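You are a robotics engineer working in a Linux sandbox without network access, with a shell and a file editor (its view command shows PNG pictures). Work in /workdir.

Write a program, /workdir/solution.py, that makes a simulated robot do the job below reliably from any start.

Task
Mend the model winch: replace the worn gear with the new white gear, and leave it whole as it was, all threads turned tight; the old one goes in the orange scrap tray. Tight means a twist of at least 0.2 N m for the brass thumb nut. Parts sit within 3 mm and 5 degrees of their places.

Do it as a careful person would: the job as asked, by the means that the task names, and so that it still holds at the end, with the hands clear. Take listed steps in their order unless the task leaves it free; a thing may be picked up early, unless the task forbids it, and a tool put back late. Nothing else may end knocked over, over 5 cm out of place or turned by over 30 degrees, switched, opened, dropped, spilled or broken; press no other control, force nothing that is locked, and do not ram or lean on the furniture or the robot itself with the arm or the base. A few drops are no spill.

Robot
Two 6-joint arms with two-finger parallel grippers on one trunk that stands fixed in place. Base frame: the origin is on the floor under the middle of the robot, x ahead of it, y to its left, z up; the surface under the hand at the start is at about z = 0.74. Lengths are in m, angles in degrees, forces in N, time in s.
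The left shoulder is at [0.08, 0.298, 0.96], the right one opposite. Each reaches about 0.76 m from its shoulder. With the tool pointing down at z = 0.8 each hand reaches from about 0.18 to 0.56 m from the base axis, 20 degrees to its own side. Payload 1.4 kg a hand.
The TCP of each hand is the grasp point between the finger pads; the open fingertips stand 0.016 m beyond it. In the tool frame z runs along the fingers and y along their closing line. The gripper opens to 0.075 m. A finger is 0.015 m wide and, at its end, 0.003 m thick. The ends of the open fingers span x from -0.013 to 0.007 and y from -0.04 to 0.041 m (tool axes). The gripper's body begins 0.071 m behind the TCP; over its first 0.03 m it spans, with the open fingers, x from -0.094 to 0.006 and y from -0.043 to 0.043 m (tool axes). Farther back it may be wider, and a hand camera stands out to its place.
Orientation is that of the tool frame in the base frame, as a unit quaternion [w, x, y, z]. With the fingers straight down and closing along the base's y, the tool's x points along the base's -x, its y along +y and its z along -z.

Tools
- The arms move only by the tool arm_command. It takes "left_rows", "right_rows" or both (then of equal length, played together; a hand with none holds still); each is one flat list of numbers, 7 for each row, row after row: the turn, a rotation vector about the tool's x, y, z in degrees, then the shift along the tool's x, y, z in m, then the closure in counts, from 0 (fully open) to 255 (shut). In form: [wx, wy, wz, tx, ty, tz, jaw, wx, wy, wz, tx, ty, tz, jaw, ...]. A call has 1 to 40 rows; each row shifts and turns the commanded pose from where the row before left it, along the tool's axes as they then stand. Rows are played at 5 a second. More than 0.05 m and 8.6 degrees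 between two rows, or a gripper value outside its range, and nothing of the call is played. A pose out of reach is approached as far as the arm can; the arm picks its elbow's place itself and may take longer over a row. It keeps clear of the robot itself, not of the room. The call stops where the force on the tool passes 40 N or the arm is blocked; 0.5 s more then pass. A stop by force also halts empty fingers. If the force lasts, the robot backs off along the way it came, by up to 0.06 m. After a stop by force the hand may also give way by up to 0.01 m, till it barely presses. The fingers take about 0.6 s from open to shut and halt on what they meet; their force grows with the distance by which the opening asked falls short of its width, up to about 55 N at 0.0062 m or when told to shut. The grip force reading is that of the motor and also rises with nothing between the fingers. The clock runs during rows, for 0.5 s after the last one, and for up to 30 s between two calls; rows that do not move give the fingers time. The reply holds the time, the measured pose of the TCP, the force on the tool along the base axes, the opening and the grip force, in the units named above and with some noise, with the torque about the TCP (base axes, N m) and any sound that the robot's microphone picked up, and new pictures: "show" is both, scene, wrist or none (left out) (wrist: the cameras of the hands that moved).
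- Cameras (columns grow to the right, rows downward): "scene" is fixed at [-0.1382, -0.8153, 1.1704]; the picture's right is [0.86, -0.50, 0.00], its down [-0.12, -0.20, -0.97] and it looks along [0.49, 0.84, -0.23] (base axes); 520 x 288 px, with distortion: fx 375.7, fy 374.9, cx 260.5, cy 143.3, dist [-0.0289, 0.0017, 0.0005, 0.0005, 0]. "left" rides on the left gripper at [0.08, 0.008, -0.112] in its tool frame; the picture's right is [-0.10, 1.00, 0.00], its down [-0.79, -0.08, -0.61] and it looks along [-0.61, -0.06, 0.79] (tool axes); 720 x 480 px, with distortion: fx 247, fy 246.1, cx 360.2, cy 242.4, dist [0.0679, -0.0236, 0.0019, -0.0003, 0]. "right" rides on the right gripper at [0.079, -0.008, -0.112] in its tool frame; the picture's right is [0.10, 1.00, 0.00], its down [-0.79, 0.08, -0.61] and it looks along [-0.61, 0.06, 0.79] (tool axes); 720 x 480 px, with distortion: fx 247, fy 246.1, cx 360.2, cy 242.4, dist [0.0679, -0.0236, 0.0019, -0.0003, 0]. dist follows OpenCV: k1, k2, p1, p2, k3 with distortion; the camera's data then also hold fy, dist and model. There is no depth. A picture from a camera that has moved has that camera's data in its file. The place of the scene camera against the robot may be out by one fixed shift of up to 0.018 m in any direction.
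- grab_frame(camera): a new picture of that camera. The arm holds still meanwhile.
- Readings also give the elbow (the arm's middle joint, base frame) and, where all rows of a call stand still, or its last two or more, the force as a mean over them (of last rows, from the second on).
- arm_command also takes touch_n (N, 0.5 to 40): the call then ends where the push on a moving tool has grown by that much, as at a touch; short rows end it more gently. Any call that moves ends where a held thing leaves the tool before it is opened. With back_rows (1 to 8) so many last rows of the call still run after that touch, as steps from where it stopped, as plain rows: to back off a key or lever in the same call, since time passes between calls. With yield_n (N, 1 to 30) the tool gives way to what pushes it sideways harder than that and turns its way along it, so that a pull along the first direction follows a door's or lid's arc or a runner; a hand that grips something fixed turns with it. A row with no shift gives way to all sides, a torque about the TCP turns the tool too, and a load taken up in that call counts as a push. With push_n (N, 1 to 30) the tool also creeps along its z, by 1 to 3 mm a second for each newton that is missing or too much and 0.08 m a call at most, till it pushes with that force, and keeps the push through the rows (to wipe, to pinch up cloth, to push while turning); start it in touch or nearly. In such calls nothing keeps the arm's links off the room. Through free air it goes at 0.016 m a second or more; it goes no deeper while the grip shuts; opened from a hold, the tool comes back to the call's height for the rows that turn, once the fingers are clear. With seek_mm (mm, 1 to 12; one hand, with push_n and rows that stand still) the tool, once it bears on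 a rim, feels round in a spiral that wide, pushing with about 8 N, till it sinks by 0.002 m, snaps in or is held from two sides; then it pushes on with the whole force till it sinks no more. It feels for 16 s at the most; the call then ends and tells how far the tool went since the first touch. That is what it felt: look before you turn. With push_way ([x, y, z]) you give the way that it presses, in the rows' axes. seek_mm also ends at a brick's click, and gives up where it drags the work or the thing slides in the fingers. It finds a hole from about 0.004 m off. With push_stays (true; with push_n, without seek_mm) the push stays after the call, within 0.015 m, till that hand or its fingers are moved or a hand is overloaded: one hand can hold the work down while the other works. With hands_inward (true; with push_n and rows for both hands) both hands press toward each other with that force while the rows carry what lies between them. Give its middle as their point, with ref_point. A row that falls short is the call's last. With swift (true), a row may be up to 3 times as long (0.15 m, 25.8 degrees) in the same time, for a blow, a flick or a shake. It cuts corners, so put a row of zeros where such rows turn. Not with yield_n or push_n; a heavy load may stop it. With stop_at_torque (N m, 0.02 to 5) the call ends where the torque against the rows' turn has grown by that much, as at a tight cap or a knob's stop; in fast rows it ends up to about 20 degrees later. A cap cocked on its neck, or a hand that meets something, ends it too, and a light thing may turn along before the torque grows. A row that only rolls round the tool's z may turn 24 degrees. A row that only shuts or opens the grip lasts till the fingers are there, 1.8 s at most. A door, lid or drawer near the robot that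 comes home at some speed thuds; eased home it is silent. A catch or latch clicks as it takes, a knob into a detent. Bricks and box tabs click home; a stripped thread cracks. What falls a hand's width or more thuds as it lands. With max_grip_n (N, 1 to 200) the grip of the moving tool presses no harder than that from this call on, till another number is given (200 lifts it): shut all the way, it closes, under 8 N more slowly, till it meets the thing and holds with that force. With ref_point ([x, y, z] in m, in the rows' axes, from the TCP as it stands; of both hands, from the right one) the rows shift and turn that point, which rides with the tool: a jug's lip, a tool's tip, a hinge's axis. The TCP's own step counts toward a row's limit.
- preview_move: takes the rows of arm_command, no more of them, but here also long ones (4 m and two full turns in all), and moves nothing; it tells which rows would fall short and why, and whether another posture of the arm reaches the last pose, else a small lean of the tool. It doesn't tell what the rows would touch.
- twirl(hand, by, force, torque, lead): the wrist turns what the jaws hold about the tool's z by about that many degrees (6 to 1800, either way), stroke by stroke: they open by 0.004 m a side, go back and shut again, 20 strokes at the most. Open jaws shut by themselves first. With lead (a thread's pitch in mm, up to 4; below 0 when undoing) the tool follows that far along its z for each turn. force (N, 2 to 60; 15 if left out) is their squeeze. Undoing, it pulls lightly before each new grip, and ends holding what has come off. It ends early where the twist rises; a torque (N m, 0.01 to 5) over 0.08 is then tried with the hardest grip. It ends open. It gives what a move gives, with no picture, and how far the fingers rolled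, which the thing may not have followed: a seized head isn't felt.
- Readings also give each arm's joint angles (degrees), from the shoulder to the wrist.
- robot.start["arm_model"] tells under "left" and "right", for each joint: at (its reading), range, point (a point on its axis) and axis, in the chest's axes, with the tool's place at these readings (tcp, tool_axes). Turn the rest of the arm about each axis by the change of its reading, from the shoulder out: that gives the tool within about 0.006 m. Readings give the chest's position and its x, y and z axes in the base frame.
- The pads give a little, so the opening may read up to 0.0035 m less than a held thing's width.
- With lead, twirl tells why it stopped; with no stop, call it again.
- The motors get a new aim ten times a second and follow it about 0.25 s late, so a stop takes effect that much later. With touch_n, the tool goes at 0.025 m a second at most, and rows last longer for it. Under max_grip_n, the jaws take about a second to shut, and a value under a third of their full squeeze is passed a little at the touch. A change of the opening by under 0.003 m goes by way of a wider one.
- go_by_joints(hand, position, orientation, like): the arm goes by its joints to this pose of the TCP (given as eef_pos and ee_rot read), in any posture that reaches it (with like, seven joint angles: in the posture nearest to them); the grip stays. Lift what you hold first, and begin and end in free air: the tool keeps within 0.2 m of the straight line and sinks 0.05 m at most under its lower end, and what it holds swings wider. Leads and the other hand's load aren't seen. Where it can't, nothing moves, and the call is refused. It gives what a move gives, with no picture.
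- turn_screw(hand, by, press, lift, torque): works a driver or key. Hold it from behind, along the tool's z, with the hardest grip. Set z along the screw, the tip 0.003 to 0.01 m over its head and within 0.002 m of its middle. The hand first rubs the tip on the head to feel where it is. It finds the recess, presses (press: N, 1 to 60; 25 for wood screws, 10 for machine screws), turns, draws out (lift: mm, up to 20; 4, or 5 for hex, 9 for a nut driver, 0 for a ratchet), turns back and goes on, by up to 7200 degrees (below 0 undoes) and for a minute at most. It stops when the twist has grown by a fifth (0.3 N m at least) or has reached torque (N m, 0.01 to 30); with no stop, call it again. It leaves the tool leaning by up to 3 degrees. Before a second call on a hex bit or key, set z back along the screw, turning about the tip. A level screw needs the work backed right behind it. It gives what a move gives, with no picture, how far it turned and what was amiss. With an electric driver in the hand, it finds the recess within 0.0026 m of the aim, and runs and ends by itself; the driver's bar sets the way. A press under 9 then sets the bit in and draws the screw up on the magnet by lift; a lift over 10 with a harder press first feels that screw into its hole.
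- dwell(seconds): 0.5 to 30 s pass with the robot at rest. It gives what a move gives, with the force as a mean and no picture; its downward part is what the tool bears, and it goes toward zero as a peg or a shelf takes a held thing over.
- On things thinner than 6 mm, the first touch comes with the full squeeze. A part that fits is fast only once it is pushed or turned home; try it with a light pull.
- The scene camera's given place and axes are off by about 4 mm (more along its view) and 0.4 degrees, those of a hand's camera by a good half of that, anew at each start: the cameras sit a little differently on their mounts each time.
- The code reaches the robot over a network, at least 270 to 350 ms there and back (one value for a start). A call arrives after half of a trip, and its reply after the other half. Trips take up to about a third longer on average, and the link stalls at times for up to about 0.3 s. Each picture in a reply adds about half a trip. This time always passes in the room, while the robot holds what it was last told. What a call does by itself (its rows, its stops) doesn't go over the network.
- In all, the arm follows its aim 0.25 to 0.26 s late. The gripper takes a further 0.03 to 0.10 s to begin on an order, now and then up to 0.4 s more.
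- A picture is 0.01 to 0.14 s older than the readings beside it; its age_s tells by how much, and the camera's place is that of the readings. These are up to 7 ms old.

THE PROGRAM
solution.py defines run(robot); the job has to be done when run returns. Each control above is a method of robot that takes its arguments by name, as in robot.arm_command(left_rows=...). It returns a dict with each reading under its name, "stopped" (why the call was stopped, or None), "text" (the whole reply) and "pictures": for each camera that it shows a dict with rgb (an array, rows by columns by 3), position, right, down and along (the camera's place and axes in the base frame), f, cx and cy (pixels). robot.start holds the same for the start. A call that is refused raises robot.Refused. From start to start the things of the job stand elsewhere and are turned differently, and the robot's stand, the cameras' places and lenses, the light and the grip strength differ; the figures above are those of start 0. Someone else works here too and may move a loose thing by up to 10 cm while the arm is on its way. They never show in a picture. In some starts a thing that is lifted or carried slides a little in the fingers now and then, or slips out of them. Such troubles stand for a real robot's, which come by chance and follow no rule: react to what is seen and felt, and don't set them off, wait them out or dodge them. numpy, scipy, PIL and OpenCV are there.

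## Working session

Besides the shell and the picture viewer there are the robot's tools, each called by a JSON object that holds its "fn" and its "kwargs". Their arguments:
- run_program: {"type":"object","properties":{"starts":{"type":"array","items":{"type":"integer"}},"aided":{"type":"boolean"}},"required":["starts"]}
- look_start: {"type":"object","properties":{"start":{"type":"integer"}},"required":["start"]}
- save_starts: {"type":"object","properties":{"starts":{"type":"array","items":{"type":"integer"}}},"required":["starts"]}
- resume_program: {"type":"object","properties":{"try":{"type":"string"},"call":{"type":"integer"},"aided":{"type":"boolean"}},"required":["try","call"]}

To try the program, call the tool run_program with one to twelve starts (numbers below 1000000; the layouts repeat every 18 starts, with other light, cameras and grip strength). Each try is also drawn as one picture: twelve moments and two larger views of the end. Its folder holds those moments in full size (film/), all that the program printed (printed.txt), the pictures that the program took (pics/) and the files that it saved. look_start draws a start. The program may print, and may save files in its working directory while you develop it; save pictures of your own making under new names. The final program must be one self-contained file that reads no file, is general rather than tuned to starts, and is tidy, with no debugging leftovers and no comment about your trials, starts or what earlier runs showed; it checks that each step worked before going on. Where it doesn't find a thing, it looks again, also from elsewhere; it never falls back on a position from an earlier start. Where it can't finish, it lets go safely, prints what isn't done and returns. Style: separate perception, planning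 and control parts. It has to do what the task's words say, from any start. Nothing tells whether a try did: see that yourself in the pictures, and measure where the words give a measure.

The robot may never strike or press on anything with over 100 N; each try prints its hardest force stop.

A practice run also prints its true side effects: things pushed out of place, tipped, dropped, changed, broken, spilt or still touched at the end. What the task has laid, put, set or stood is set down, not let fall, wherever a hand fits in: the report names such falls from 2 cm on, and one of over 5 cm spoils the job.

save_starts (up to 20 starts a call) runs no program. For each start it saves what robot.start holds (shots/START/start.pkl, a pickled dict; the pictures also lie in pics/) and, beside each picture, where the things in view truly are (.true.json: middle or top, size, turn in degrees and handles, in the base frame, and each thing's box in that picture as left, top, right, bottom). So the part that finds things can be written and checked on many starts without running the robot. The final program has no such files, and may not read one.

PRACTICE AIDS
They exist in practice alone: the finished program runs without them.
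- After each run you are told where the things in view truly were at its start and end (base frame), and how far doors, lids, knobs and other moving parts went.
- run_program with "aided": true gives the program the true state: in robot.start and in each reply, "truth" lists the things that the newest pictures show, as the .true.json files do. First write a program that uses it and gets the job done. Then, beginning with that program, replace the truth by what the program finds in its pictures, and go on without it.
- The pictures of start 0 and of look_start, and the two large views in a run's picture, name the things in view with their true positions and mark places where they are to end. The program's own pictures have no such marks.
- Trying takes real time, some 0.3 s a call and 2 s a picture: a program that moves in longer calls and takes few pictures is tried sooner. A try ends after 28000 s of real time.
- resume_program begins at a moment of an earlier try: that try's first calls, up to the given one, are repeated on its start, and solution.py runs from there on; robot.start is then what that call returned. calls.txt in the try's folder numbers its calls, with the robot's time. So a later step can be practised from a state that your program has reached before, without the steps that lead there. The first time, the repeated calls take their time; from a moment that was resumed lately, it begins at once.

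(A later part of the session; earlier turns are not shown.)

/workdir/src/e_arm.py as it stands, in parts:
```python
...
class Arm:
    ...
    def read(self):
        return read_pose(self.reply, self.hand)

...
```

{"fn": "run_program", "kwargs": {"starts": [72,73,74,75,77,78,80,82,83,84,85,89], "aided": true}}

```text
start 72: the program ran to its end; ended at 1131 s after 619 calls; force stops 0; side effects: none; picture: runs/024_start72/film.png
truly, at the start (base frame, m): white gear middle [0.557, 0.08, 0.765], turned 84.0 degrees; winch drum middle [0.48, 0.118, 0.798], turned -90.0 degrees; bearing bar middle [0.48, 0.135, 0.823], turned -90.0 degrees; brass thumb nut middle [0.48, 0.197, 0.834], turned -90.0 degrees; brass thumb nut middle [0.48, 0.073, 0.834], turned -90.0 degrees; worn gear middle [0.48, 0.151, 0.789], turned -90.0 degrees; orange scrap tray top [0.435, -0.034, 0.757], turned -39.0 degrees; orange scrap tray middle [0.435, -0.034, 0.763], turned -39.0 degrees; winch repair board middle [0.44, 0.135, 0.75], turned -90.0 degrees; winch housing middle [0.48, 0.135, 0.796], turned -90.0 degrees; folded club t-shirt middle [0.44, -0.263, 0.771], turned -89.0 degrees; folded club t-shirt middle [0.448, -0.258, 0.75], turned -91.0 degrees
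truly, at the end (base frame, m): white gear middle [0.48, 0.151, 0.789], turned 38.0 degrees; winch drum middle [0.48, 0.118, 0.798], turned -74.0 degrees; bearing bar middle [0.48, 0.135, 0.823], turned -90.0 degrees; brass thumb nut middle [0.48, 0.197, 0.84], turned 10.0 degrees; brass thumb nut middle [0.479, 0.074, 0.834], turned -127.0 degrees; worn gear middle [0.432, -0.032, 0.769], turned -31.0 degrees; orange scrap tray top [0.435, -0.034, 0.757], turned -39.0 degrees; folded club t-shirt middle [0.44, -0.263, 0.771], turned -89.0 degrees; folded club t-shirt middle [0.448, -0.258, 0.75], turned -91.0 degrees; winch repair board middle [0.44, 0.135, 0.75], turned -90.0 degrees
TROUBLE 69 the first thumb nut slipped in the fingers
Once more, as the first thumb nut slipped in the fingers.
TROUBLE 170 the second thumb nut slipped in the fingers
Once more, as the second thumb nut slipped in the fingers.
TROUBLE 195 the bearing bar slipped in the fingers
Once more, as the bearing bar slipped in the fingers.
TROUBLE 238 the drum slipped in the fingers
Once more, as the drum slipped in the fingers.
TROUBLE 279 the worn gear slipped in the fingers
Once more, as the worn gear slipped in the fingers.
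TROUBLE 335 the white gear slipped in the fingers
Once more, as the white gear slipped in the fingers.
TROUBLE 400 the drum slipped in the fingers
Once more, as the drum slipped in the fingers.
TROUBLE 470 the bearing bar slipped in the fingers
Once more, as the bearing bar slipped in the fingers.
TROUBLE 523 the first thumb nut slipped in the fingers
Once more, as the first thumb nut slipped in the fingers.
TROUBLE 580 the second thumb nut slipped in the fingers
Once more, as the second thumb nut slipped in the fingers.
Done: the winch is whole, with the white gear in it, and the worn gear lies in the tray.
calls 619 robot time 1131.3 real 2240 cpu 83

start 73: the program ran to its end; ended at 750 s after 339 calls; force stops 0; side effects: none; picture: runs/024_start73/film.png
truly, at the start (base frame, m): white gear middle [0.349, 0.123, 0.765], turned 104.0 degrees; winch drum middle [0.48, 0.118, 0.798], turned -90.0 degrees; bearing bar middle [0.48, 0.135, 0.823], turned -90.0 degrees; brass thumb nut middle [0.48, 0.197, 0.834], turned -90.0 degrees; brass thumb nut middle [0.48, 0.073, 0.834], turned -90.0 degrees; worn gear middle [0.48, 0.151, 0.789], turned -90.0 degrees; orange scrap tray top [0.47, -0.043, 0.757], turned -80.0 degrees; winch repair board middle [0.44, 0.135, 0.75], turned -90.0 degrees; winch housing middle [0.48, 0.135, 0.796], turned -90.0 degrees; orange scrap tray middle [0.47, -0.043, 0.763], turned -80.0 degrees; folded club t-shirt middle [0.44, -0.263, 0.771], turned -89.0 degrees; folded club t-shirt middle [0.448, -0.258, 0.75], turned -91.0 degrees
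truly, at the end (base frame, m): white gear middle [0.331, 0.115, 0.765], turned 102.0 degrees; winch drum middle [0.348, 0.156, 0.775], turned -102.0 degrees; bearing bar middle [0.389, 0.3, 0.757], turned -90.0 degrees; brass thumb nut middle [0.444, 0.263, 0.76], turned 140.0 degrees; brass thumb nut middle [0.418, 0.051, 0.76], turned 59.0 degrees; worn gear middle [0.479, 0.151, 0.789], turned -90.0 degrees; orange scrap tray top [0.47, -0.043, 0.757], turned -80.0 degrees; folded club t-shirt middle [0.44, -0.263, 0.771], turned -89.0 degrees; folded club t-shirt middle [0.448, -0.258, 0.75], turned -91.0 degrees; winch repair board middle [0.44, 0.135, 0.75], turned -90.0 degrees
TROUBLE 83 the first thumb nut slipped in the fingers
Once more, as the first thumb nut slipped in the fingers.
TROUBLE 188 the second thumb nut slipped in the fingers
Once more, as the second thumb nut slipped in the fingers.
TROUBLE 216 the bearing bar slipped in the fingers
Once more, as the bearing bar slipped in the fingers.
TROUBLE 265 the drum slipped in the fingers
Once more, as the drum slipped in the fingers.
TROUBLE 288 the drum is not to be found
Once more, as the drum is not to be found.
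TROUBLE 306 the drum is not to be found
Once more, as the drum is not to be found.
TROUBLE 321 the drum is not to be found
Once more, as the drum is not to be found.
TROUBLE 338 the drum is not to be found
Stopped, as the drum is not to be found. Not done: lift off the drum; put the worn gear in the tray; fit the white gear; fit the drum; fit the bearing bar; screw the first thumb nut tight; screw the second thumb nut tight; see that the worn gear is still in the tray
calls 339 robot time 749.6 real 1418 cpu 38

start 74: the program ran to its end; ended at 962 s after 455 calls; force stops 0; side effects: none; picture: runs/024_start74/film.png
truly, at the start (base frame, m): white gear middle [0.376, 0.019, 0.765], turned 59.0 degrees; winch drum middle [0.48, 0.118, 0.798], turned -90.0 degrees; bearing bar middle [0.48, 0.135, 0.823], turned -90.0 degrees; brass thumb nut middle [0.48, 0.197, 0.834], turned -90.0 degrees; brass thumb nut middle [0.48, 0.073, 0.834], turned -90.0 degrees; worn gear middle [0.48, 0.151, 0.789], turned -90.0 degrees; orange scrap tray top [0.476, -0.033, 0.757], turned -6.0 degrees; orange scrap tray middle [0.476, -0.033, 0.763], turned -6.0 degrees; winch repair board middle [0.44, 0.135, 0.75], turned -90.0 degrees; winch housing middle [0.48, 0.135, 0.796], turned -90.0 degrees; folded club t-shirt middle [0.44, -0.263, 0.771], turned -89.0 degrees; folded club t-shirt middle [0.448, -0.258, 0.75], turned -91.0 degrees
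truly, at the end (base frame, m): white gear middle [0.48, 0.151, 0.789], turned 11.0 degrees; winch drum middle [0.347, -0.033, 0.775], turned -59.0 degrees; bearing bar middle [0.391, 0.302, 0.757], turned -90.0 degrees; brass thumb nut middle [0.452, 0.229, 0.76], turned 169.0 degrees; brass thumb nut middle [0.417, 0.102, 0.76], turned 48.0 degrees; worn gear middle [0.475, -0.036, 0.769], turned -85.0 degrees; orange scrap tray top [0.476, -0.033, 0.757], turned -6.0 degrees; folded club t-shirt middle [0.44, -0.263, 0.771], turned -89.0 degrees; folded club t-shirt middle [0.448, -0.258, 0.75], turned -91.0 degrees; winch repair board middle [0.44, 0.135, 0.75], turned -90.0 degrees; winch housing middle [0.48, 0.135, 0.796], turned -90.0 degrees
TROUBLE 73 the first thumb nut slipped in the fingers
Once more, as the first thumb nut slipped in the fingers.
TROUBLE 170 the second thumb nut slipped in the fingers
Once more, as the second thumb nut slipped in the fingers.
TROUBLE 187 the bearing bar slipped in the fingers
Once more, as the bearing bar slipped in the fingers.
TROUBLE 241 the drum slipped in the fingers
Once more, as the drum slipped in the fingers.
TROUBLE 292 the worn gear slipped in the fingers
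Once more, as the worn gear slipped in the fingers.
TROUBLE 337 the white gear slipped in the fingers
Once more, as the white gear slipped in the fingers.
TROUBLE 390 the drum slipped in the fingers
Once more, as the drum slipped in the fingers.
TROUBLE 407 the drum is not to be found
Once more, as the drum is not to be found.
TROUBLE 422 the drum is not to be found
Once more, as the drum is not to be found.
TROUBLE 437 the drum is not to be found
Once more, as the drum is not to be found.
TROUBLE 454 the drum is not to be found
Stopped, as the drum is not to be found. Not done: fit the drum; fit the bearing bar; screw the first thumb nut tight; screw the second thumb nut tight; see that the worn gear is still in the tray
calls 455 robot time 962.1 real 1829 cpu 65

start 75: the program ran to its end; ended at 892 s after 489 calls; force stops 0; side effects: none; picture: runs/024_start75/film.png
truly, at the start (base frame, m): white gear middle [0.327, 0.027, 0.765], turned -80.0 degrees; winch drum middle [0.48, 0.169, 0.798], turned -90.0 degrees; bearing bar middle [0.48, 0.185, 0.823], turned -90.0 degrees; brass thumb nut middle [0.48, 0.247, 0.834], turned -90.0 degrees; brass thumb nut middle [0.48, 0.123, 0.834], turned -90.0 degrees; worn gear middle [0.48, 0.202, 0.789], turned -90.0 degrees; orange scrap tray top [0.458, 0.018, 0.757], turned 81.0 degrees; orange scrap tray middle [0.458, 0.018, 0.763], turned 81.0 degrees; winch repair board middle [0.44, 0.185, 0.75], turned -90.0 degrees; winch housing middle [0.48, 0.185, 0.796], turned -90.0 degrees; folded club t-shirt middle [0.44, -0.213, 0.771], turned -89.0 degrees; folded club t-shirt middle [0.448, -0.208, 0.75], turned -91.0 degrees
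truly, at the end (base frame, m): white gear middle [0.479, 0.201, 0.789], turned -121.0 degrees; winch drum middle [0.48, 0.169, 0.798], turned -68.0 degrees; bearing bar middle [0.48, 0.185, 0.823], turned -90.0 degrees; brass thumb nut middle [0.479, 0.247, 0.84], turned 25.0 degrees; brass thumb nut middle [0.443, 0.096, 0.76], turned 100.0 degrees; worn gear middle [0.46, 0.017, 0.769], turned -27.0 degrees; orange scrap tray top [0.458, 0.018, 0.757], turned 81.0 degrees; folded club t-shirt middle [0.44, -0.213, 0.771], turned -89.0 degrees; folded club t-shirt middle [0.448, -0.208, 0.75], turned -91.0 degrees; winch repair board middle [0.44, 0.185, 0.75], turned -90.0 degrees; winch housing middle [0.479, 0.185, 0.796], turned -90.0 degrees
TROUBLE 83 the first thumb nut slipped in the fingers
Once more, as the first thumb nut slipped in the fingers.
TROUBLE 156 the second thumb nut slipped in the fingers
Once more, as the second thumb nut slipped in the fingers.
TROUBLE 180 the bearing bar slipped in the fingers
Once more, as the bearing bar slipped in the fingers.
TROUBLE 197 the drum slipped in the fingers
Once more, as the drum slipped in the fingers.
TROUBLE 249 the worn gear slipped in the fingers
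Once more, as the worn gear slipped in the fingers.
TROUBLE 295 the white gear slipped in the fingers
Once more, as the white gear slipped in the fingers.
TROUBLE 353 the drum slipped in the fingers
Once more, as the drum slipped in the fingers.
TROUBLE 385 the bearing bar is out of reach
Once more, as the bearing bar is out of reach.
TROUBLE 401 the bearing bar slipped in the fingers
Once more, as the bearing bar slipped in the fingers.
TROUBLE 403 the bearing bar is out of reach
Once more, as the bearing bar is out of reach.
TROUBLE 450 the first thumb nut slipped in the fingers
Once more, as the first thumb nut slipped in the fingers.
TROUBLE 487 the second thumb nut is out of reach
Once more, as the second thumb nut is out of reach.
TROUBLE 487 the second thumb nut is out of reach
Once more, as the second thumb nut is out of reach.
TROUBLE 487 the second thumb nut is out of reach
Once more, as the second thumb nut is out of reach.
TROUBLE 487 the second thumb nut is out of reach
Once more, as the second thumb nut is out of reach.
TROUBLE 487 the second thumb nut is out of reach
Stopped, as the second thumb nut is out of reach. Not done: screw the second thumb nut tight; see that the worn gear is still in the tray
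calls 489 robot time 891.8 real 1770 cpu 67

start 77: the program ran to its end; ended at 1149 s after 601 calls; force stops 0; side effects: none; picture: runs/024_start77/film.png
truly, at the start (base frame, m): white gear middle [0.297, 0.036, 0.765], turned 145.0 degrees; winch drum middle [0.43, 0.018, 0.798], turned -90.0 degrees; bearing bar middle [0.43, 0.035, 0.823], turned -90.0 degrees; brass thumb nut middle [0.43, 0.097, 0.834], turned -90.0 degrees; brass thumb nut middle [0.43, -0.027, 0.834], turned -90.0 degrees; worn gear middle [0.43, 0.051, 0.789], turned -90.0 degrees; orange scrap tray top [0.421, -0.15, 0.757], turned 140.0 degrees; orange scrap tray middle [0.421, -0.15, 0.763], turned 140.0 degrees; winch housing middle [0.43, 0.035, 0.796], turned -90.0 degrees; winch repair board middle [0.39, 0.035, 0.75], turned -90.0 degrees; folded club t-shirt middle [0.39, -0.363, 0.771], turned -89.0 degrees; folded club t-shirt middle [0.398, -0.358, 0.75], turned -91.0 degrees; winch leaflet middle [0.695, 0.184, 0.873], turned -83.0 degrees; teal club t-shirt middle [0.704, -0.157, 0.775], its own corners (two of the hem, then the upper outer ends) [[0.73, -0.2, 0.741], [0.693, -0.16, 0.741], [0.729, -0.047, 0.741], [0.738, -0.127, 0.741]], the middle of its top edge [0.723, -0.133, 0.806], 16% lying open
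truly, at the end (base frame, m): white gear middle [0.43, 0.051, 0.789], turned 99.0 degrees; winch drum middle [0.43, 0.018, 0.798], turned -98.0 degrees; bearing bar middle [0.43, 0.035, 0.823], turned -90.0 degrees; brass thumb nut middle [0.43, 0.097, 0.84], turned 23.0 degrees; brass thumb nut middle [0.43, -0.027, 0.834], turned -50.0 degrees; worn gear middle [0.422, -0.153, 0.769], turned -159.0 degrees; orange scrap tray top [0.421, -0.15, 0.757], turned 140.0 degrees; folded club t-shirt middle [0.39, -0.363, 0.771], turned -89.0 degrees; folded club t-shirt middle [0.398, -0.358, 0.75], turned -91.0 degrees; orange scrap tray middle [0.421, -0.15, 0.763], turned 140.0 degrees
TROUBLE 77 the first thumb nut slipped in the fingers
Once more, as the first thumb nut slipped in the fingers.
TROUBLE 153 the second thumb nut slipped in the fingers
Once more, as the second thumb nut slipped in the fingers.
TROUBLE 175 the bearing bar slipped in the fingers
Once more, as the bearing bar slipped in the fingers.
TROUBLE 193 the drum slipped in the fingers
Once more, as the drum slipped in the fingers.
TROUBLE 252 the worn gear slipped in the fingers
Once more, as the worn gear slipped in the fingers.
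TROUBLE 301 the white gear slipped in the fingers
Once more, as the white gear slipped in the fingers.
TROUBLE 351 the drum slipped in the fingers
Once more, as the drum slipped in the fingers.
TROUBLE 441 the bearing bar slipped in the fingers
Once more, as the bearing bar slipped in the fingers.
TROUBLE 494 the first thumb nut slipped in the fingers
Once more, as the first thumb nut slipped in the fingers.
TROUBLE 546 the second thumb nut slipped in the fingers
Once more, as the second thumb nut slipped in the fingers.
Done: the winch is whole, with the white gear in it, and the worn gear lies in the tray.
calls 601 robot time 1148.9 real 2307 cpu 81

start 78: the program ran to its end; ended at 1104 s after 611 calls; force stops 0; side effects: none; picture: runs/024_start78/film.png
truly, at the start (base frame, m): white gear middle [0.254, -0.018, 0.765], turned -123.0 degrees; winch drum middle [0.43, 0.069, 0.798], turned -90.0 degrees; bearing bar middle [0.43, 0.085, 0.823], turned -90.0 degrees; brass thumb nut middle [0.43, 0.147, 0.834], turned -90.0 degrees; brass thumb nut middle [0.43, 0.023, 0.834], turned -90.0 degrees; worn gear middle [0.43, 0.102, 0.789], turned -90.0 degrees; orange scrap tray top [0.428, -0.074, 0.757], turned -34.0 degrees; orange scrap tray middle [0.428, -0.074, 0.763], turned -34.0 degrees; winch repair board middle [0.39, 0.085, 0.75], turned -90.0 degrees; winch housing middle [0.43, 0.085, 0.796], turned -90.0 degrees; folded club t-shirt middle [0.39, -0.313, 0.771], turned -89.0 degrees; folded club t-shirt middle [0.398, -0.308, 0.75], turned -91.0 degrees; winch leaflet middle [0.653, 0.286, 0.873], turned -92.0 degrees
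truly, at the end (base frame, m): white gear middle [0.43, 0.102, 0.789], turned -131.0 degrees; winch drum middle [0.43, 0.068, 0.798], turned -24.0 degrees; bearing bar middle [0.43, 0.085, 0.823], turned -90.0 degrees; brass thumb nut middle [0.43, 0.147, 0.84], turned 37.0 degrees; brass thumb nut middle [0.43, 0.023, 0.84], turned 116.0 degrees; worn gear middle [0.43, -0.075, 0.769], turned -57.0 degrees; orange scrap tray top [0.428, -0.074, 0.757], turned -34.0 degrees; folded club t-shirt middle [0.39, -0.313, 0.771], turned -89.0 degrees; folded club t-shirt middle [0.398, -0.308, 0.75], turned -91.0 degrees; winch repair board middle [0.39, 0.085, 0.75], turned -90.0 degrees
TROUBLE 77 the first thumb nut slipped in the fingers
Once more, as the first thumb nut slipped in the fingers.
TROUBLE 165 the second thumb nut slipped in the fingers
Once more, as the second thumb nut slipped in the fingers.
TROUBLE 187 the bearing bar slipped in the fingers
Once more, as the bearing bar slipped in the fingers.
TROUBLE 205 the drum slipped in the fingers
Once more, as the drum slipped in the fingers.
TROUBLE 271 the worn gear slipped in the fingers
Once more, as the worn gear slipped in the fingers.
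TROUBLE 316 the white gear slipped in the fingers
Once more, as the white gear slipped in the fingers.
TROUBLE 374 the drum slipped in the fingers
Once more, as the drum slipped in the fingers.
TROUBLE 435 the bearing bar slipped in the fingers
Once more, as the bearing bar slipped in the fingers.
TROUBLE 493 the first thumb nut slipped in the fingers
Once more, as the first thumb nut slipped in the fingers.
TROUBLE 528 the second thumb nut is out of reach
Once more, as the second thumb nut is out of reach.
TROUBLE 545 the second thumb nut slipped in the fingers
Once more, as the second thumb nut slipped in the fingers.
TROUBLE 547 the second thumb nut is out of reach
Once more, as the second thumb nut is out of reach.
Done: the winch is whole, with the white gear in it, and the worn gear lies in the tray.
calls 611 robot time 1104.1 real 2194 cpu 80

start 80: the program ran to its end; ended at 857 s after 340 calls; force stops 0; side effects: none; picture: runs/024_start80/film.png
truly, at the start (base frame, m): white gear middle [0.505, 0.039, 0.765], turned 19.0 degrees; winch drum middle [0.43, 0.068, 0.798], turned -90.0 degrees; bearing bar middle [0.43, 0.085, 0.823], turned -90.0 degrees; brass thumb nut middle [0.43, 0.147, 0.834], turned -90.0 degrees; brass thumb nut middle [0.43, 0.023, 0.834], turned -90.0 degrees; worn gear middle [0.43, 0.101, 0.789], turned -90.0 degrees; orange scrap tray top [0.449, -0.093, 0.757], turned -107.0 degrees; winch repair board middle [0.39, 0.085, 0.75], turned -90.0 degrees; winch housing middle [0.43, 0.085, 0.796], turned -90.0 degrees; orange scrap tray middle [0.449, -0.093, 0.763], turned -107.0 degrees; folded club t-shirt middle [0.39, -0.313, 0.771], turned -89.0 degrees; folded club t-shirt middle [0.398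, -0.308, 0.75], turned -91.0 degrees; winch leaflet middle [0.678, 0.241, 0.873], turned -96.0 degrees
truly, at the end (base frame, m): white gear middle [0.505, 0.039, 0.765], turned 19.0 degrees; winch drum middle [0.331, -0.048, 0.774], turned -50.0 degrees; bearing bar middle [0.368, 0.078, 0.76], turned -90.0 degrees; brass thumb nut middle [0.395, 0.193, 0.76], turned 111.0 degrees; brass thumb nut middle [0.393, -0.015, 0.76], turned 116.0 degrees; worn gear middle [0.427, 0.104, 0.834], turned -92.0 degrees; orange scrap tray top [0.449, -0.093, 0.757], turned -107.0 degrees; folded club t-shirt middle [0.39, -0.313, 0.771], turned -89.0 degrees; folded club t-shirt middle [0.398, -0.308, 0.75], turned -91.0 degrees; winch repair board middle [0.39, 0.085, 0.75], turned -90.0 degrees
TROUBLE 76 the first thumb nut slipped in the fingers
Once more, as the first thumb nut slipped in the fingers.
TROUBLE 157 the second thumb nut slipped in the fingers
Once more, as the second thumb nut slipped in the fingers.
TROUBLE 180 the bearing bar slipped in the fingers
Once more, as the bearing bar slipped in the fingers.
TROUBLE 200 the drum slipped in the fingers
Once more, as the drum slipped in the fingers.
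TROUBLE 246 the worn gear slipped in the fingers
Once more, as the worn gear slipped in the fingers.
TROUBLE 271 the worn gear is not to be found
Once more, as the worn gear is not to be found.
TROUBLE 293 the worn gear is not to be found
Once more, as the worn gear is not to be found.
TROUBLE 317 the worn gear is not to be found
Once more, as the worn gear is not to be found.
TROUBLE 339 the worn gear is not to be found
Stopped, as the worn gear is not to be found. Not done: put the worn gear in the tray; fit the white gear; fit the drum; fit the bearing bar; screw the first thumb nut tight; screw the second thumb nut tight; see that the worn gear is still in the tray
calls 340 robot time 856.8 real 1611 cpu 47

start 82: the program ran to its end; ended at 736 s after 295 calls; force stops 0; side effects: none; picture: runs/024_start82/film.png
truly, at the start (base frame, m): white gear middle [0.265, -0.037, 0.765], turned -42.0 degrees; winch drum middle [0.43, 0.018, 0.798], turned -90.0 degrees; bearing bar middle [0.43, 0.035, 0.823], turned -90.0 degrees; brass thumb nut middle [0.43, 0.097, 0.834], turned -90.0 degrees; brass thumb nut middle [0.43, -0.027, 0.834], turned -90.0 degrees; worn gear middle [0.43, 0.051, 0.789], turned -90.0 degrees; orange scrap tray top [0.423, -0.148, 0.757], turned 16.0 degrees; orange scrap tray middle [0.423, -0.148, 0.763], turned 16.0 degrees; winch repair board middle [0.39, 0.035, 0.75], turned -90.0 degrees; winch housing middle [0.43, 0.035, 0.796], turned -90.0 degrees; folded club t-shirt middle [0.39, -0.363, 0.771], turned -89.0 degrees; folded club t-shirt middle [0.398, -0.358, 0.75], turned -91.0 degrees; winch leaflet middle [0.645, 0.187, 0.873], turned -91.0 degrees
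truly, at the end (base frame, m): white gear middle [0.265, -0.037, 0.765], turned -42.0 degrees; winch drum middle [0.374, 0.023, 0.78], turned -127.0 degrees; bearing bar middle [0.345, 0.031, 0.762], turned -98.0 degrees; brass thumb nut middle [0.382, 0.153, 0.76], turned 157.0 degrees; brass thumb nut middle [0.391, -0.059, 0.76], turned 146.0 degrees; worn gear middle [0.43, 0.052, 0.789], turned -90.0 degrees; orange scrap tray top [0.423, -0.148, 0.757], turned 16.0 degrees; folded club t-shirt middle [0.39, -0.363, 0.771], turned -89.0 degrees; folded club t-shirt middle [0.398, -0.358, 0.75], turned -91.0 degrees; orange scrap tray middle [0.423, -0.148, 0.763], turned 16.0 degrees
TROUBLE 79 the first thumb nut slipped in the fingers
Once more, as the first thumb nut slipped in the fingers.
TROUBLE 156 the second thumb nut slipped in the fingers
Once more, as the second thumb nut slipped in the fingers.
TROUBLE 186 the bearing bar slipped in the fingers
Once more, as the bearing bar slipped in the fingers.
TROUBLE 205 the drum slipped in the fingers
Once more, as the drum slipped in the fingers.
TROUBLE 232 the drum is not to be found
Once more, as the drum is not to be found.
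TROUBLE 253 the drum is not to be found
Once more, as the drum is not to be found.
TROUBLE 274 the drum is not to be found
Once more, as the drum is not to be found.
TROUBLE 294 the drum is not to be found
Stopped, as the drum is not to be found. Not done: lift off the drum; put the worn gear in the tray; fit the white gear; fit the drum; fit the bearing bar; screw the first thumb nut tight; screw the second thumb nut tight; see that the worn gear is still in the tray
calls 295 robot time 735.7 real 1272 cpu 36

start 83: the program ran to its end; ended at 638 s after 264 calls; force stops 0; side effects: none; picture: runs/024_start83/film.png
truly, at the start (base frame, m): white gear middle [0.28, 0.086, 0.765], turned 68.0 degrees; winch drum middle [0.38, 0.069, 0.798], turned -90.0 degrees; bearing bar middle [0.38, 0.085, 0.823], turned -90.0 degrees; brass thumb nut middle [0.38, 0.147, 0.834], turned -90.0 degrees; brass thumb nut middle [0.38, 0.023, 0.834], turned -90.0 degrees; worn gear middle [0.38, 0.102, 0.789], turned -90.0 degrees; orange scrap tray top [0.357, -0.048, 0.757], turned -177.0 degrees; orange scrap tray middle [0.357, -0.048, 0.763], turned -177.0 degrees; winch housing middle [0.38, 0.085, 0.796], turned -90.0 degrees; winch repair board middle [0.34, 0.085, 0.75], turned -90.0 degrees; folded club t-shirt middle [0.34, -0.313, 0.771], turned -89.0 degrees; folded club t-shirt middle [0.348, -0.308, 0.75], turned -91.0 degrees; winch leaflet middle [0.668, 0.269, 0.873], turned -78.0 degrees; teal club t-shirt middle [0.654, -0.106, 0.775], its own corners (two of the hem, then the upper outer ends) [[0.68, -0.149, 0.741], [0.643, -0.11, 0.741], [0.679, 0.004, 0.741], [0.688, -0.077, 0.741]], the middle of its top edge [0.673, -0.083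, 0.806], 16% lying open
truly, at the end (base frame, m): white gear middle [0.25, 0.084, 0.765], turned 85.0 degrees; winch drum middle [0.316, 0.013, 0.775], turned 58.0 degrees; bearing bar middle [0.294, 0.058, 0.764], turned -99.0 degrees; brass thumb nut middle [0.328, 0.194, 0.76], turned 1.0 degrees; brass thumb nut middle [0.266, 0.014, 0.76], turned 80.0 degrees; worn gear middle [0.38, 0.102, 0.789], turned -90.0 degrees; orange scrap tray top [0.357, -0.048, 0.757], turned -177.0 degrees; folded club t-shirt middle [0.34, -0.313, 0.771], turned -89.0 degrees; folded club t-shirt middle [0.348, -0.308, 0.75], turned -91.0 degrees; winch repair board middle [0.34, 0.085, 0.75], turned -90.0 degrees; winch housing middle [0.38, 0.086, 0.796], turned -90.0 degrees
TROUBLE 74 the first thumb nut slipped in the fingers
Once more, as the first thumb nut slipped in the fingers.
TROUBLE 147 the second thumb nut slipped in the fingers
Once more, as the second thumb nut slipped in the fingers.
TROUBLE 167 the bearing bar slipped in the fingers
Once more, as the bearing bar slipped in the fingers.
TROUBLE 198 the drum slipped in the fingers
Once more, as the drum slipped in the fingers.
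TROUBLE 213 the drum is not to be found
Once more, as the drum is not to be found.
TROUBLE 231 the drum is not to be found
Once more, as the drum is not to be found.
TROUBLE 247 the drum is not to be found
Once more, as the drum is not to be found.
TROUBLE 263 the drum is not to be found
Stopped, as the drum is not to be found. Not done: lift off the drum; put the worn gear in the tray; fit the white gear; fit the drum; fit the bearing bar; screw the first thumb nut tight; screw the second thumb nut tight; see that the worn gear is still in the tray
calls 264 robot time 637.7 real 1228 cpu 38

start 84: the program ran to its end; ended at 1064 s after 583 calls; force stops 0; side effects: none; picture: runs/024_start84/film.png
truly, at the start (base frame, m): white gear middle [0.229, 0.05, 0.765], turned -9.0 degrees; winch drum middle [0.38, 0.118, 0.798], turned -90.0 degrees; bearing bar middle [0.38, 0.135, 0.823], turned -90.0 degrees; brass thumb nut middle [0.38, 0.197, 0.834], turned -90.0 degrees; brass thumb nut middle [0.38, 0.073, 0.834], turned -90.0 degrees; worn gear middle [0.38, 0.151, 0.789], turned -90.0 degrees; orange scrap tray top [0.396, -0.046, 0.757], turned 69.0 degrees; orange scrap tray middle [0.396, -0.046, 0.763], turned 69.0 degrees; winch housing middle [0.38, 0.135, 0.796], turned -90.0 degrees; winch repair board middle [0.34, 0.135, 0.75], turned -90.0 degrees; folded club t-shirt middle [0.34, -0.263, 0.771], turned -89.0 degrees; folded club t-shirt middle [0.348, -0.258, 0.75], turned -91.0 degrees; teal club t-shirt middle [0.654, -0.057, 0.775], its own corners (two of the hem, then the upper outer ends) [[0.68, -0.1, 0.741], [0.643, -0.06, 0.741], [0.679, 0.053, 0.741], [0.688, -0.027, 0.741]], the middle of its top edge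 [0.673, -0.033, 0.806], 16% lying open; winch leaflet middle [0.64, 0.307, 0.873], turned -89.0 degrees
truly, at the end (base frame, m): white gear middle [0.38, 0.151, 0.789], turned -56.0 degrees; winch drum middle [0.38, 0.118, 0.798], turned -95.0 degrees; bearing bar middle [0.38, 0.134, 0.823], turned -90.0 degrees; brass thumb nut middle [0.38, 0.197, 0.84], turned 44.0 degrees; brass thumb nut middle [0.353, 0.045, 0.76], turned -146.0 degrees; worn gear middle [0.399, -0.044, 0.769], turned -40.0 degrees; orange scrap tray top [0.396, -0.046, 0.757], turned 69.0 degrees; folded club t-shirt middle [0.34, -0.263, 0.771], turned -89.0 degrees; folded club t-shirt middle [0.348, -0.258, 0.75], turned -91.0 degrees; winch repair board middle [0.34, 0.135, 0.75], turned -90.0 degrees; winch housing middle [0.38, 0.135, 0.796], turned -90.0 degrees
TROUBLE 78 the first thumb nut slipped in the fingers
Once more, as the first thumb nut slipped in the fingers.
TROUBLE 149 the second thumb nut slipped in the fingers
Once more, as the second thumb nut slipped in the fingers.
TROUBLE 181 the bearing bar slipped in the fingers
Once more, as the bearing bar slipped in the fingers.
TROUBLE 235 the drum slipped in the fingers
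Once more, as the drum slipped in the fingers.
TROUBLE 281 the worn gear slipped in the fingers
Once more, as the worn gear slipped in the fingers.
TROUBLE 328 the white gear slipped in the fingers
Once more, as the white gear slipped in the fingers.
TROUBLE 386 the drum slipped in the fingers
Once more, as the drum slipped in the fingers.
TROUBLE 445 the bearing bar slipped in the fingers
Once more, as the bearing bar slipped in the fingers.
TROUBLE 508 the first thumb nut slipped in the fingers
Once more, as the first thumb nut slipped in the fingers.
TROUBLE 581 the second thumb nut is out of reach
Once more, as the second thumb nut is out of reach.
TROUBLE 581 the second thumb nut is out of reach
Once more, as the second thumb nut is out of reach.
TROUBLE 581 the second thumb nut is out of reach
Once more, as the second thumb nut is out of reach.
TROUBLE 581 the second thumb nut is out of reach
Once more, as the second thumb nut is out of reach.
TROUBLE 581 the second thumb nut is out of reach
Stopped, as the second thumb nut is out of reach. Not done: screw the second thumb nut tight; see that the worn gear is still in the tray
calls 583 robot time 1063.8 real 2035 cpu 85

start 85: the program ran to its end; ended at 1077 s after 397 calls; force stops 0; side effects: wn worn was dropped, not set down; picture: runs/024_start85/film.png
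truly, at the start (base frame, m): white gear middle [0.302, -0.021, 0.765], turned -62.0 degrees; winch drum middle [0.43, -0.032, 0.798], turned -90.0 degrees; bearing bar middle [0.43, -0.015, 0.823], turned -90.0 degrees; brass thumb nut middle [0.43, 0.047, 0.834], turned -90.0 degrees; brass thumb nut middle [0.43, -0.077, 0.834], turned -90.0 degrees; worn gear middle [0.43, 0.001, 0.789], turned -90.0 degrees; orange scrap tray top [0.288, -0.178, 0.757], turned 66.0 degrees; orange scrap tray middle [0.288, -0.178, 0.763], turned 66.0 degrees; winch housing middle [0.43, -0.015, 0.796], turned -90.0 degrees; winch repair board middle [0.39, -0.015, 0.75], turned -90.0 degrees; folded club t-shirt middle [0.39, -0.413, 0.771], turned -89.0 degrees; folded club t-shirt middle [0.398, -0.408, 0.75], turned -91.0 degrees
truly, at the end (base frame, m): white gear middle [0.302, -0.021, 0.765], turned -62.0 degrees; winch drum middle [0.312, 0.095, 0.774], turned -102.0 degrees; bearing bar middle [0.375, 0.038, 0.775], turned -143.0 degrees; brass thumb nut middle [0.426, 0.124, 0.76], turned 42.0 degrees; brass thumb nut middle [0.401, -0.127, 0.76], turned 128.0 degrees; worn gear middle [0.408, -0.01, 0.789], turned -91.0 degrees; orange scrap tray top [0.288, -0.178, 0.757], turned 66.0 degrees; folded club t-shirt middle [0.39, -0.413, 0.771], turned -89.0 degrees; folded club t-shirt middle [0.398, -0.408, 0.75], turned -91.0 degrees; orange scrap tray middle [0.288, -0.178, 0.763], turned 66.0 degrees
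TROUBLE 86 the first thumb nut slipped in the fingers
Once more, as the first thumb nut slipped in the fingers.
TROUBLE 176 the second thumb nut slipped in the fingers
Once more, as the second thumb nut slipped in the fingers.
TROUBLE 200 the bearing bar slipped in the fingers
Once more, as the bearing bar slipped in the fingers.
TROUBLE 233 the bearing bar is not to be found
Once more, as the bearing bar is not to be found.
TROUBLE 256 the drum slipped in the fingers
Once more, as the drum slipped in the fingers.
TROUBLE 306 the worn gear slipped in the fingers
Once more, as the worn gear slipped in the fingers.
TROUBLE 331 the worn gear is not to be found
Once more, as the worn gear is not to be found.
TROUBLE 356 the worn gear is not to be found
Once more, as the worn gear is not to be found.
TROUBLE 376 the worn gear is not to be found
Once more, as the worn gear is not to be found.
TROUBLE 396 the worn gear is not to be found
Stopped, as the worn gear is not to be found. Not done: put the worn gear in the tray; fit the white gear; fit the drum; fit the bearing bar; screw the first thumb nut tight; screw the second thumb nut tight; see that the worn gear is still in the tray
calls 397 robot time 1076.9 real 1791 cpu 71

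start 89: the program ran to its end; ended at 918 s after 414 calls; force stops 0; side effects: none; picture: runs/024_start89/film.png
truly, at the start (base frame, m): white gear middle [0.345, -0.242, 0.765], turned -97.0 degrees; winch drum middle [0.48, -0.032, 0.798], turned -90.0 degrees; bearing bar middle [0.48, -0.015, 0.823], turned -90.0 degrees; brass thumb nut middle [0.48, 0.047, 0.834], turned -90.0 degrees; brass thumb nut middle [0.48, -0.077, 0.834], turned -90.0 degrees; worn gear middle [0.48, 0.001, 0.789], turned -90.0 degrees; orange scrap tray top [0.495, -0.215, 0.757], turned -90.0 degrees; orange scrap tray middle [0.495, -0.215, 0.763], turned -90.0 degrees; folded club t-shirt middle [0.44, -0.413, 0.771], turned -89.0 degrees; winch repair board middle [0.44, -0.015, 0.75], turned -90.0 degrees; winch housing middle [0.48, -0.015, 0.796], turned -90.0 degrees; folded club t-shirt middle [0.448, -0.408, 0.75], turned -91.0 degrees
truly, at the end (base frame, m): white gear middle [0.48, 0.001, 0.789], turned 47.0 degrees; winch drum middle [0.48, -0.032, 0.798], turned -86.0 degrees; bearing bar middle [0.42, -0.014, 0.761], turned -90.0 degrees; brass thumb nut middle [0.417, 0.12, 0.76], turned 21.0 degrees; brass thumb nut middle [0.429, -0.122, 0.76], turned 157.0 degrees; worn gear middle [0.494, -0.215, 0.769], turned -158.0 degrees; orange scrap tray top [0.495, -0.215, 0.757], turned -90.0 degrees; folded club t-shirt middle [0.44, -0.413, 0.771], turned -89.0 degrees; folded club t-shirt middle [0.448, -0.408, 0.75], turned -91.0 degrees; orange scrap tray middle [0.495, -0.215, 0.763], turned -90.0 degrees
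TROUBLE 102 the first thumb nut slipped in the fingers
Once more, as the first thumb nut slipped in the fingers.
TROUBLE 186 the second thumb nut slipped in the fingers
Once more, as the second thumb nut slipped in the fingers.
TROUBLE 203 the bearing bar slipped in the fingers
Once more, as the bearing bar slipped in the fingers.
TROUBLE 225 the drum slipped in the fingers
Once more, as the drum slipped in the fingers.
TROUBLE 264 the worn gear slipped in the fingers
Once more, as the worn gear slipped in the fingers.
TROUBLE 310 the white gear slipped in the fingers
Once more, as the white gear slipped in the fingers.
TROUBLE 378 the drum slipped in the fingers
Once more, as the drum slipped in the fingers.
TROUBLE 411 the bearing bar is out of reach
Once more, as the bearing bar is out of reach.
TROUBLE 411 the bearing bar is out of reach
Once more, as the bearing bar is out of reach.
TROUBLE 411 the bearing bar is out of reach
Once more, as the bearing bar is out of reach.
TROUBLE 411 the bearing bar is out of reach
Once more, as the bearing bar is out of reach.
TROUBLE 411 the bearing bar is out of reach
Stopped, as the bearing bar is out of reach. Not done: fit the bearing bar; screw the first thumb nut tight; screw the second thumb nut tight; see that the worn gear is still in the tray
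calls 414 robot time 917.6 real 1851 cpu 66
```

```bash
cd /workdir && python3 - <<'E'
import re,glob
for f in sorted(glob.glob('runs/024_*/trace.txt')):
    L=open(f).read().split('\n');step=0;print('==',f[9:16])
    for i,l in enumerate(L):
        m=re.search(r'STEP (\d+)',l)
        if m: step=m[1]
        if 'INJECT' in l:
            name=l.split('INJECT ')[1][:6];t=''
            for k in L[i:i+40]:
                m=re.search(r'measure \w+ '+name.strip()+r'.*(true\([^)]*\))',k)
                if m: t=m[1];break
            print('  ',step,l.split('INJECT ')[1].ljust(50),t)
E
```

```text
== start72
   2 first thumb nut path 91 (0.7 62.2 89.0)            true(-36 104 0 y160 t0)
   3 second thumb nut path 62 (-0.3 -62.3 92.5)         true(-108 -66 0 y68 t180)
   4 bearing bar path 41 (-0.3 0.3 94.0)                true(0 0 66 y-90 t0)
   5 drum path 42 (-0.5 -16.0 29.2)                     
   6 worn gear path 42 (-1.6 16.8 29.3)                 true(0 16 24 y-85 t0)
   7 white gear path 97 (77.5 -55.6 13.4)               true(75 -54 0 y87 t0)
   8 drum path 43 (-135.6 -119.1 10.1)                  
   9 bearing bar path 99 (-98.5 167.5 13.5)             true(-78 154 0 y-90 t0)
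   10 first thumb nut path 54 (-36.2 104.2 12.0)         true(-37 103 0 y160 t0)
   11 second thumb nut path 37 (-108.0 -64.0 11.6)       true(-107 -65 0 y72 t180)
== start73
   2 first thumb nut path 110 (-36.1 128.1 101.9)       true(-36 128 0 y140 t0)
   3 second thumb nut path 100 (-1.4 -62.5 88.5)        true(-62 -84 0 y59 t0)
   4 bearing bar path 41 (-0.6 -0.2 91.4)               true(-1 0 66 y-90 t0)
   5 drum path 91 (-1.3 -15.9 80.7)                     
== start74
   2 first thumb nut path 75 (0.3 62.6 93.2)            true(-28 94 0 y169 t0)
   3 second thumb nut path 105 (0.9 -62.7 88.2)         true(-63 -33 0 y48 t0)
   4 bearing bar path 36 (-0.6 0.0 72.1)                true(-1 0 66 y-90 t0)
   5 drum path 64 (-0.8 -15.9 27.3)                     
   6 worn gear path 67 (-1.4 17.1 79.6)                 true(0 16 24 y-100 t0)
   7 white gear path 53 (-104.9 -116.9 12.8)            true(-104 -117 0 y60 t0)
   8 drum path 80 (-118.6 -193.8 13.7)                  
== start75
   2 first thumb nut path 94 (1.0 62.7 93.3)            true(-49 117 0 y112 t0)
   3 second thumb nut path 96 (0.7 -61.9 89.2)          true(-37 -89 0 y100 t0)
   4 bearing bar path 65 (-0.2 -0.0 96.0)               true(-65 0 0 y-93 t0)
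   5 drum path 80 (0.6 -16.3 81.2)                      
   6 worn gear path 64 (-0.3 17.1 28.9)                 true(-1 16 24 y-86 t0)
   7 white gear path 37 (-155.7 -158.0 12.3)            true(-155 -158 0 y-80 t0)
   8 drum path 43 (-117.0 110.3 12.8)                   
   9 bearing bar path 95 (-66.1 0.8 12.0)               true(-67 0 0 y-93 t0)
   10 first thumb nut path 51 (-46.8 117.9 13.4)         true(-50 116 0 y104 t0)
== start77
   2 first thumb nut path 85 (-0.4 62.5 83.1)           true(-19 102 0 y143 t0)
   3 second thumb nut path 74 (-0.5 -62.6 92.3)         true(-73 -103 0 y108 t180)
   4 bearing bar path 75 (-0.6 -0.6 97.3)               true(-75 28 0 y-90 t0)
   5 drum path 66 (-1.3 -16.1 79.6)                     
   6 worn gear path 63 (-0.2 16.9 79.6)                 true(0 16 24 y-89 t0)
   7 white gear path 74 (-133.1 0.3 12.9)               true(-111 -3 0 y139 t0)
   8 drum path 41 (-135.6 -129.4 13.9)                  
   9 bearing bar path 98 (-76.0 25.5 11.6)              true(-76 26 0 y-90 t0)
   10 first thumb nut path 62 (-17.9 102.4 13.6)         true(-21 103 0 y143 t0)
   11 second thumb nut path 89 (-71.6 -101.9 12.7)       true(-74 -104 0 y108 t180)
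== start78
   2 first thumb nut path 84 (-0.4 62.1 94.0)           true(-37 109 0 y137 t0)
   3 second thumb nut path 99 (-1.0 -61.3 89.0)         true(-49 -99 0 y124 t0)
   4 bearing bar path 51 (-0.7 0.8 91.2)                true(-72 4 0 y-86 t0)
   5 drum path 57 (-0.0 -16.2 29.7)                     
   6 worn gear path 38 (-0.7 17.3 31.4)                 true(-1 16 24 y-91 t0)
   7 white gear path 40 (-178.3 -103.3 11.5)            true(-179 -102 0 y-126 t0)
   8 drum path 105 (-109.4 -140.7 13.5)                 
   9 bearing bar path 95 (-71.2 4.9 11.8)               true(-72 5 0 y-86 t0)
   10 first thumb nut path 76 (-37.2 110.1 12.3)         true(-38 110 0 y137 t0)
   11 second thumb nut path 73 (-51.0 -101.5 13.7)       true(-51 -98 0 y127 t0)
== start80
   2 first thumb nut path 91 (-0.0 61.6 94.8)           true(-35 108 0 y111 t0)
   3 second thumb nut path 84 (-0.5 -62.3 89.1)         true(-37 -100 0 y116 t0)
   4 bearing bar path 100 (-1.3 0.8 94.1)               true(-62 -7 3 y-90 t12)
   5 drum path 50 (-0.3 -16.1 30.1)                     
   6 worn gear path 80 (-0.1 17.3 80.5)                 true(-3 19 69 y-92 t17)
== start82
   2 first thumb nut path 103 (0.2 62.4 88.2)           true(-48 118 0 y157 t0)
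   3 second thumb nut path 74 (-0.0 -62.7 88.5)         true(-39 -94 0 y146 t180)
   4 bearing bar path 79 (0.3 0.1 95.0)                 true(-85 -4 5 y-98 t176)
   5 drum path 98 (-1.3 -15.5 80.6)                     
== start83
   2 first thumb nut path 61 (0.4 63.2 93.2)            true(-52 109 0 y1 t180)
   3 second thumb nut path 69 (0.3 -62.0 88.8)          true(-113 -70 0 y80 t180)
   4 bearing bar path 100 (1.1 0.3 94.3)                true(-85 -28 7 y-99 t149)
   5 drum path 78 (0.1 -15.7 80.2)                      
== start84
   2 first thumb nut path 69 (0.1 62.4 93.9)            true(-20 98 1 y124 t6)
   3 second thumb nut path 60 (-1.4 -61.2 91.4)         true(-27 -90 0 y-146 t180)
   4 bearing bar path 58 (0.1 -1.1 93.9)                true(0 0 66 y-90 t0)
   5 drum path 54 (-0.0 -16.4 30.0)                     
   6 worn gear path 46 (-0.8 16.6 30.3)                 true(0 16 24 y-90 t0)
   7 white gear path 83 (-151.1 -86.5 14.0)             true(-128 -80 0 y-14 t0)
   8 drum path 79 (-69.0 140.3 10.4)                    
   9 bearing bar path 57 (-90.3 -184.0 13.1)            true(-90 -184 0 y-91 t0)
   10 first thumb nut path 87 (-20.3 99.2 12.2)          true(-22 98 1 y125 t6)
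== start85
   2 first thumb nut path 101 (-36.1 127.5 104.6)       true(-4 139 0 y42 t180)
   3 second thumb nut path 79 (1.1 -62.0 94.4)          true(-29 -112 0 y128 t0)
   4 bearing bar path 87 (-1.1 -1.2 92.4)               true(-55 53 18 y-143 t15)
   5 drum path 73 (0.0 -15.3 78.9)                      
   6 worn gear path 105 (-0.5 15.6 78.8)                true(-22 5 24 y-91 t130)
== start89
   2 first thumb nut path 110 (-1.3 63.7 89.5)          true(-63 135 0 y21 t180)
   3 second thumb nut path 95 (-0.5 -62.3 90.5)         true(-51 -107 0 y157 t0)
   4 bearing bar path 59 (0.5 -0.2 100.1)               true(-59 1 4 y-90 t166)
   5 drum path 85 (-1.9 -17.7 74.9)                     
   6 worn gear path 49 (-1.1 15.7 29.4)                 true(0 16 24 y-89 t0)
   7 white gear path 93 (-136.7 -226.1 12.1)            true(-111 -212 0 y-99 t0)
   8 drum path 85 (-127.5 -106.2 12.6)                  
```

```bash
cd /workdir; cat mk.sh; wc -l src/*.py; ls runs | tail -5
```

```text
#!/bin/bash
cd /workdir/src; cat [a-g]_*.py ${1:+dev_log.py $@} > ../solution.py
  113 src/a_head.py
  325 src/b_picture.py
  107 src/c_winch.py
  333 src/c_xparts.py
  251 src/d_plan.py
   45 src/dev_log.py
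   22 src/dev_slip.py
   94 src/dev_trace.py
  209 src/e_arm.py
  350 src/f_skills.py
  134 src/g_job.py
 1983 total
024_start82
024_start83
024_start84
024_start85
024_start89
```

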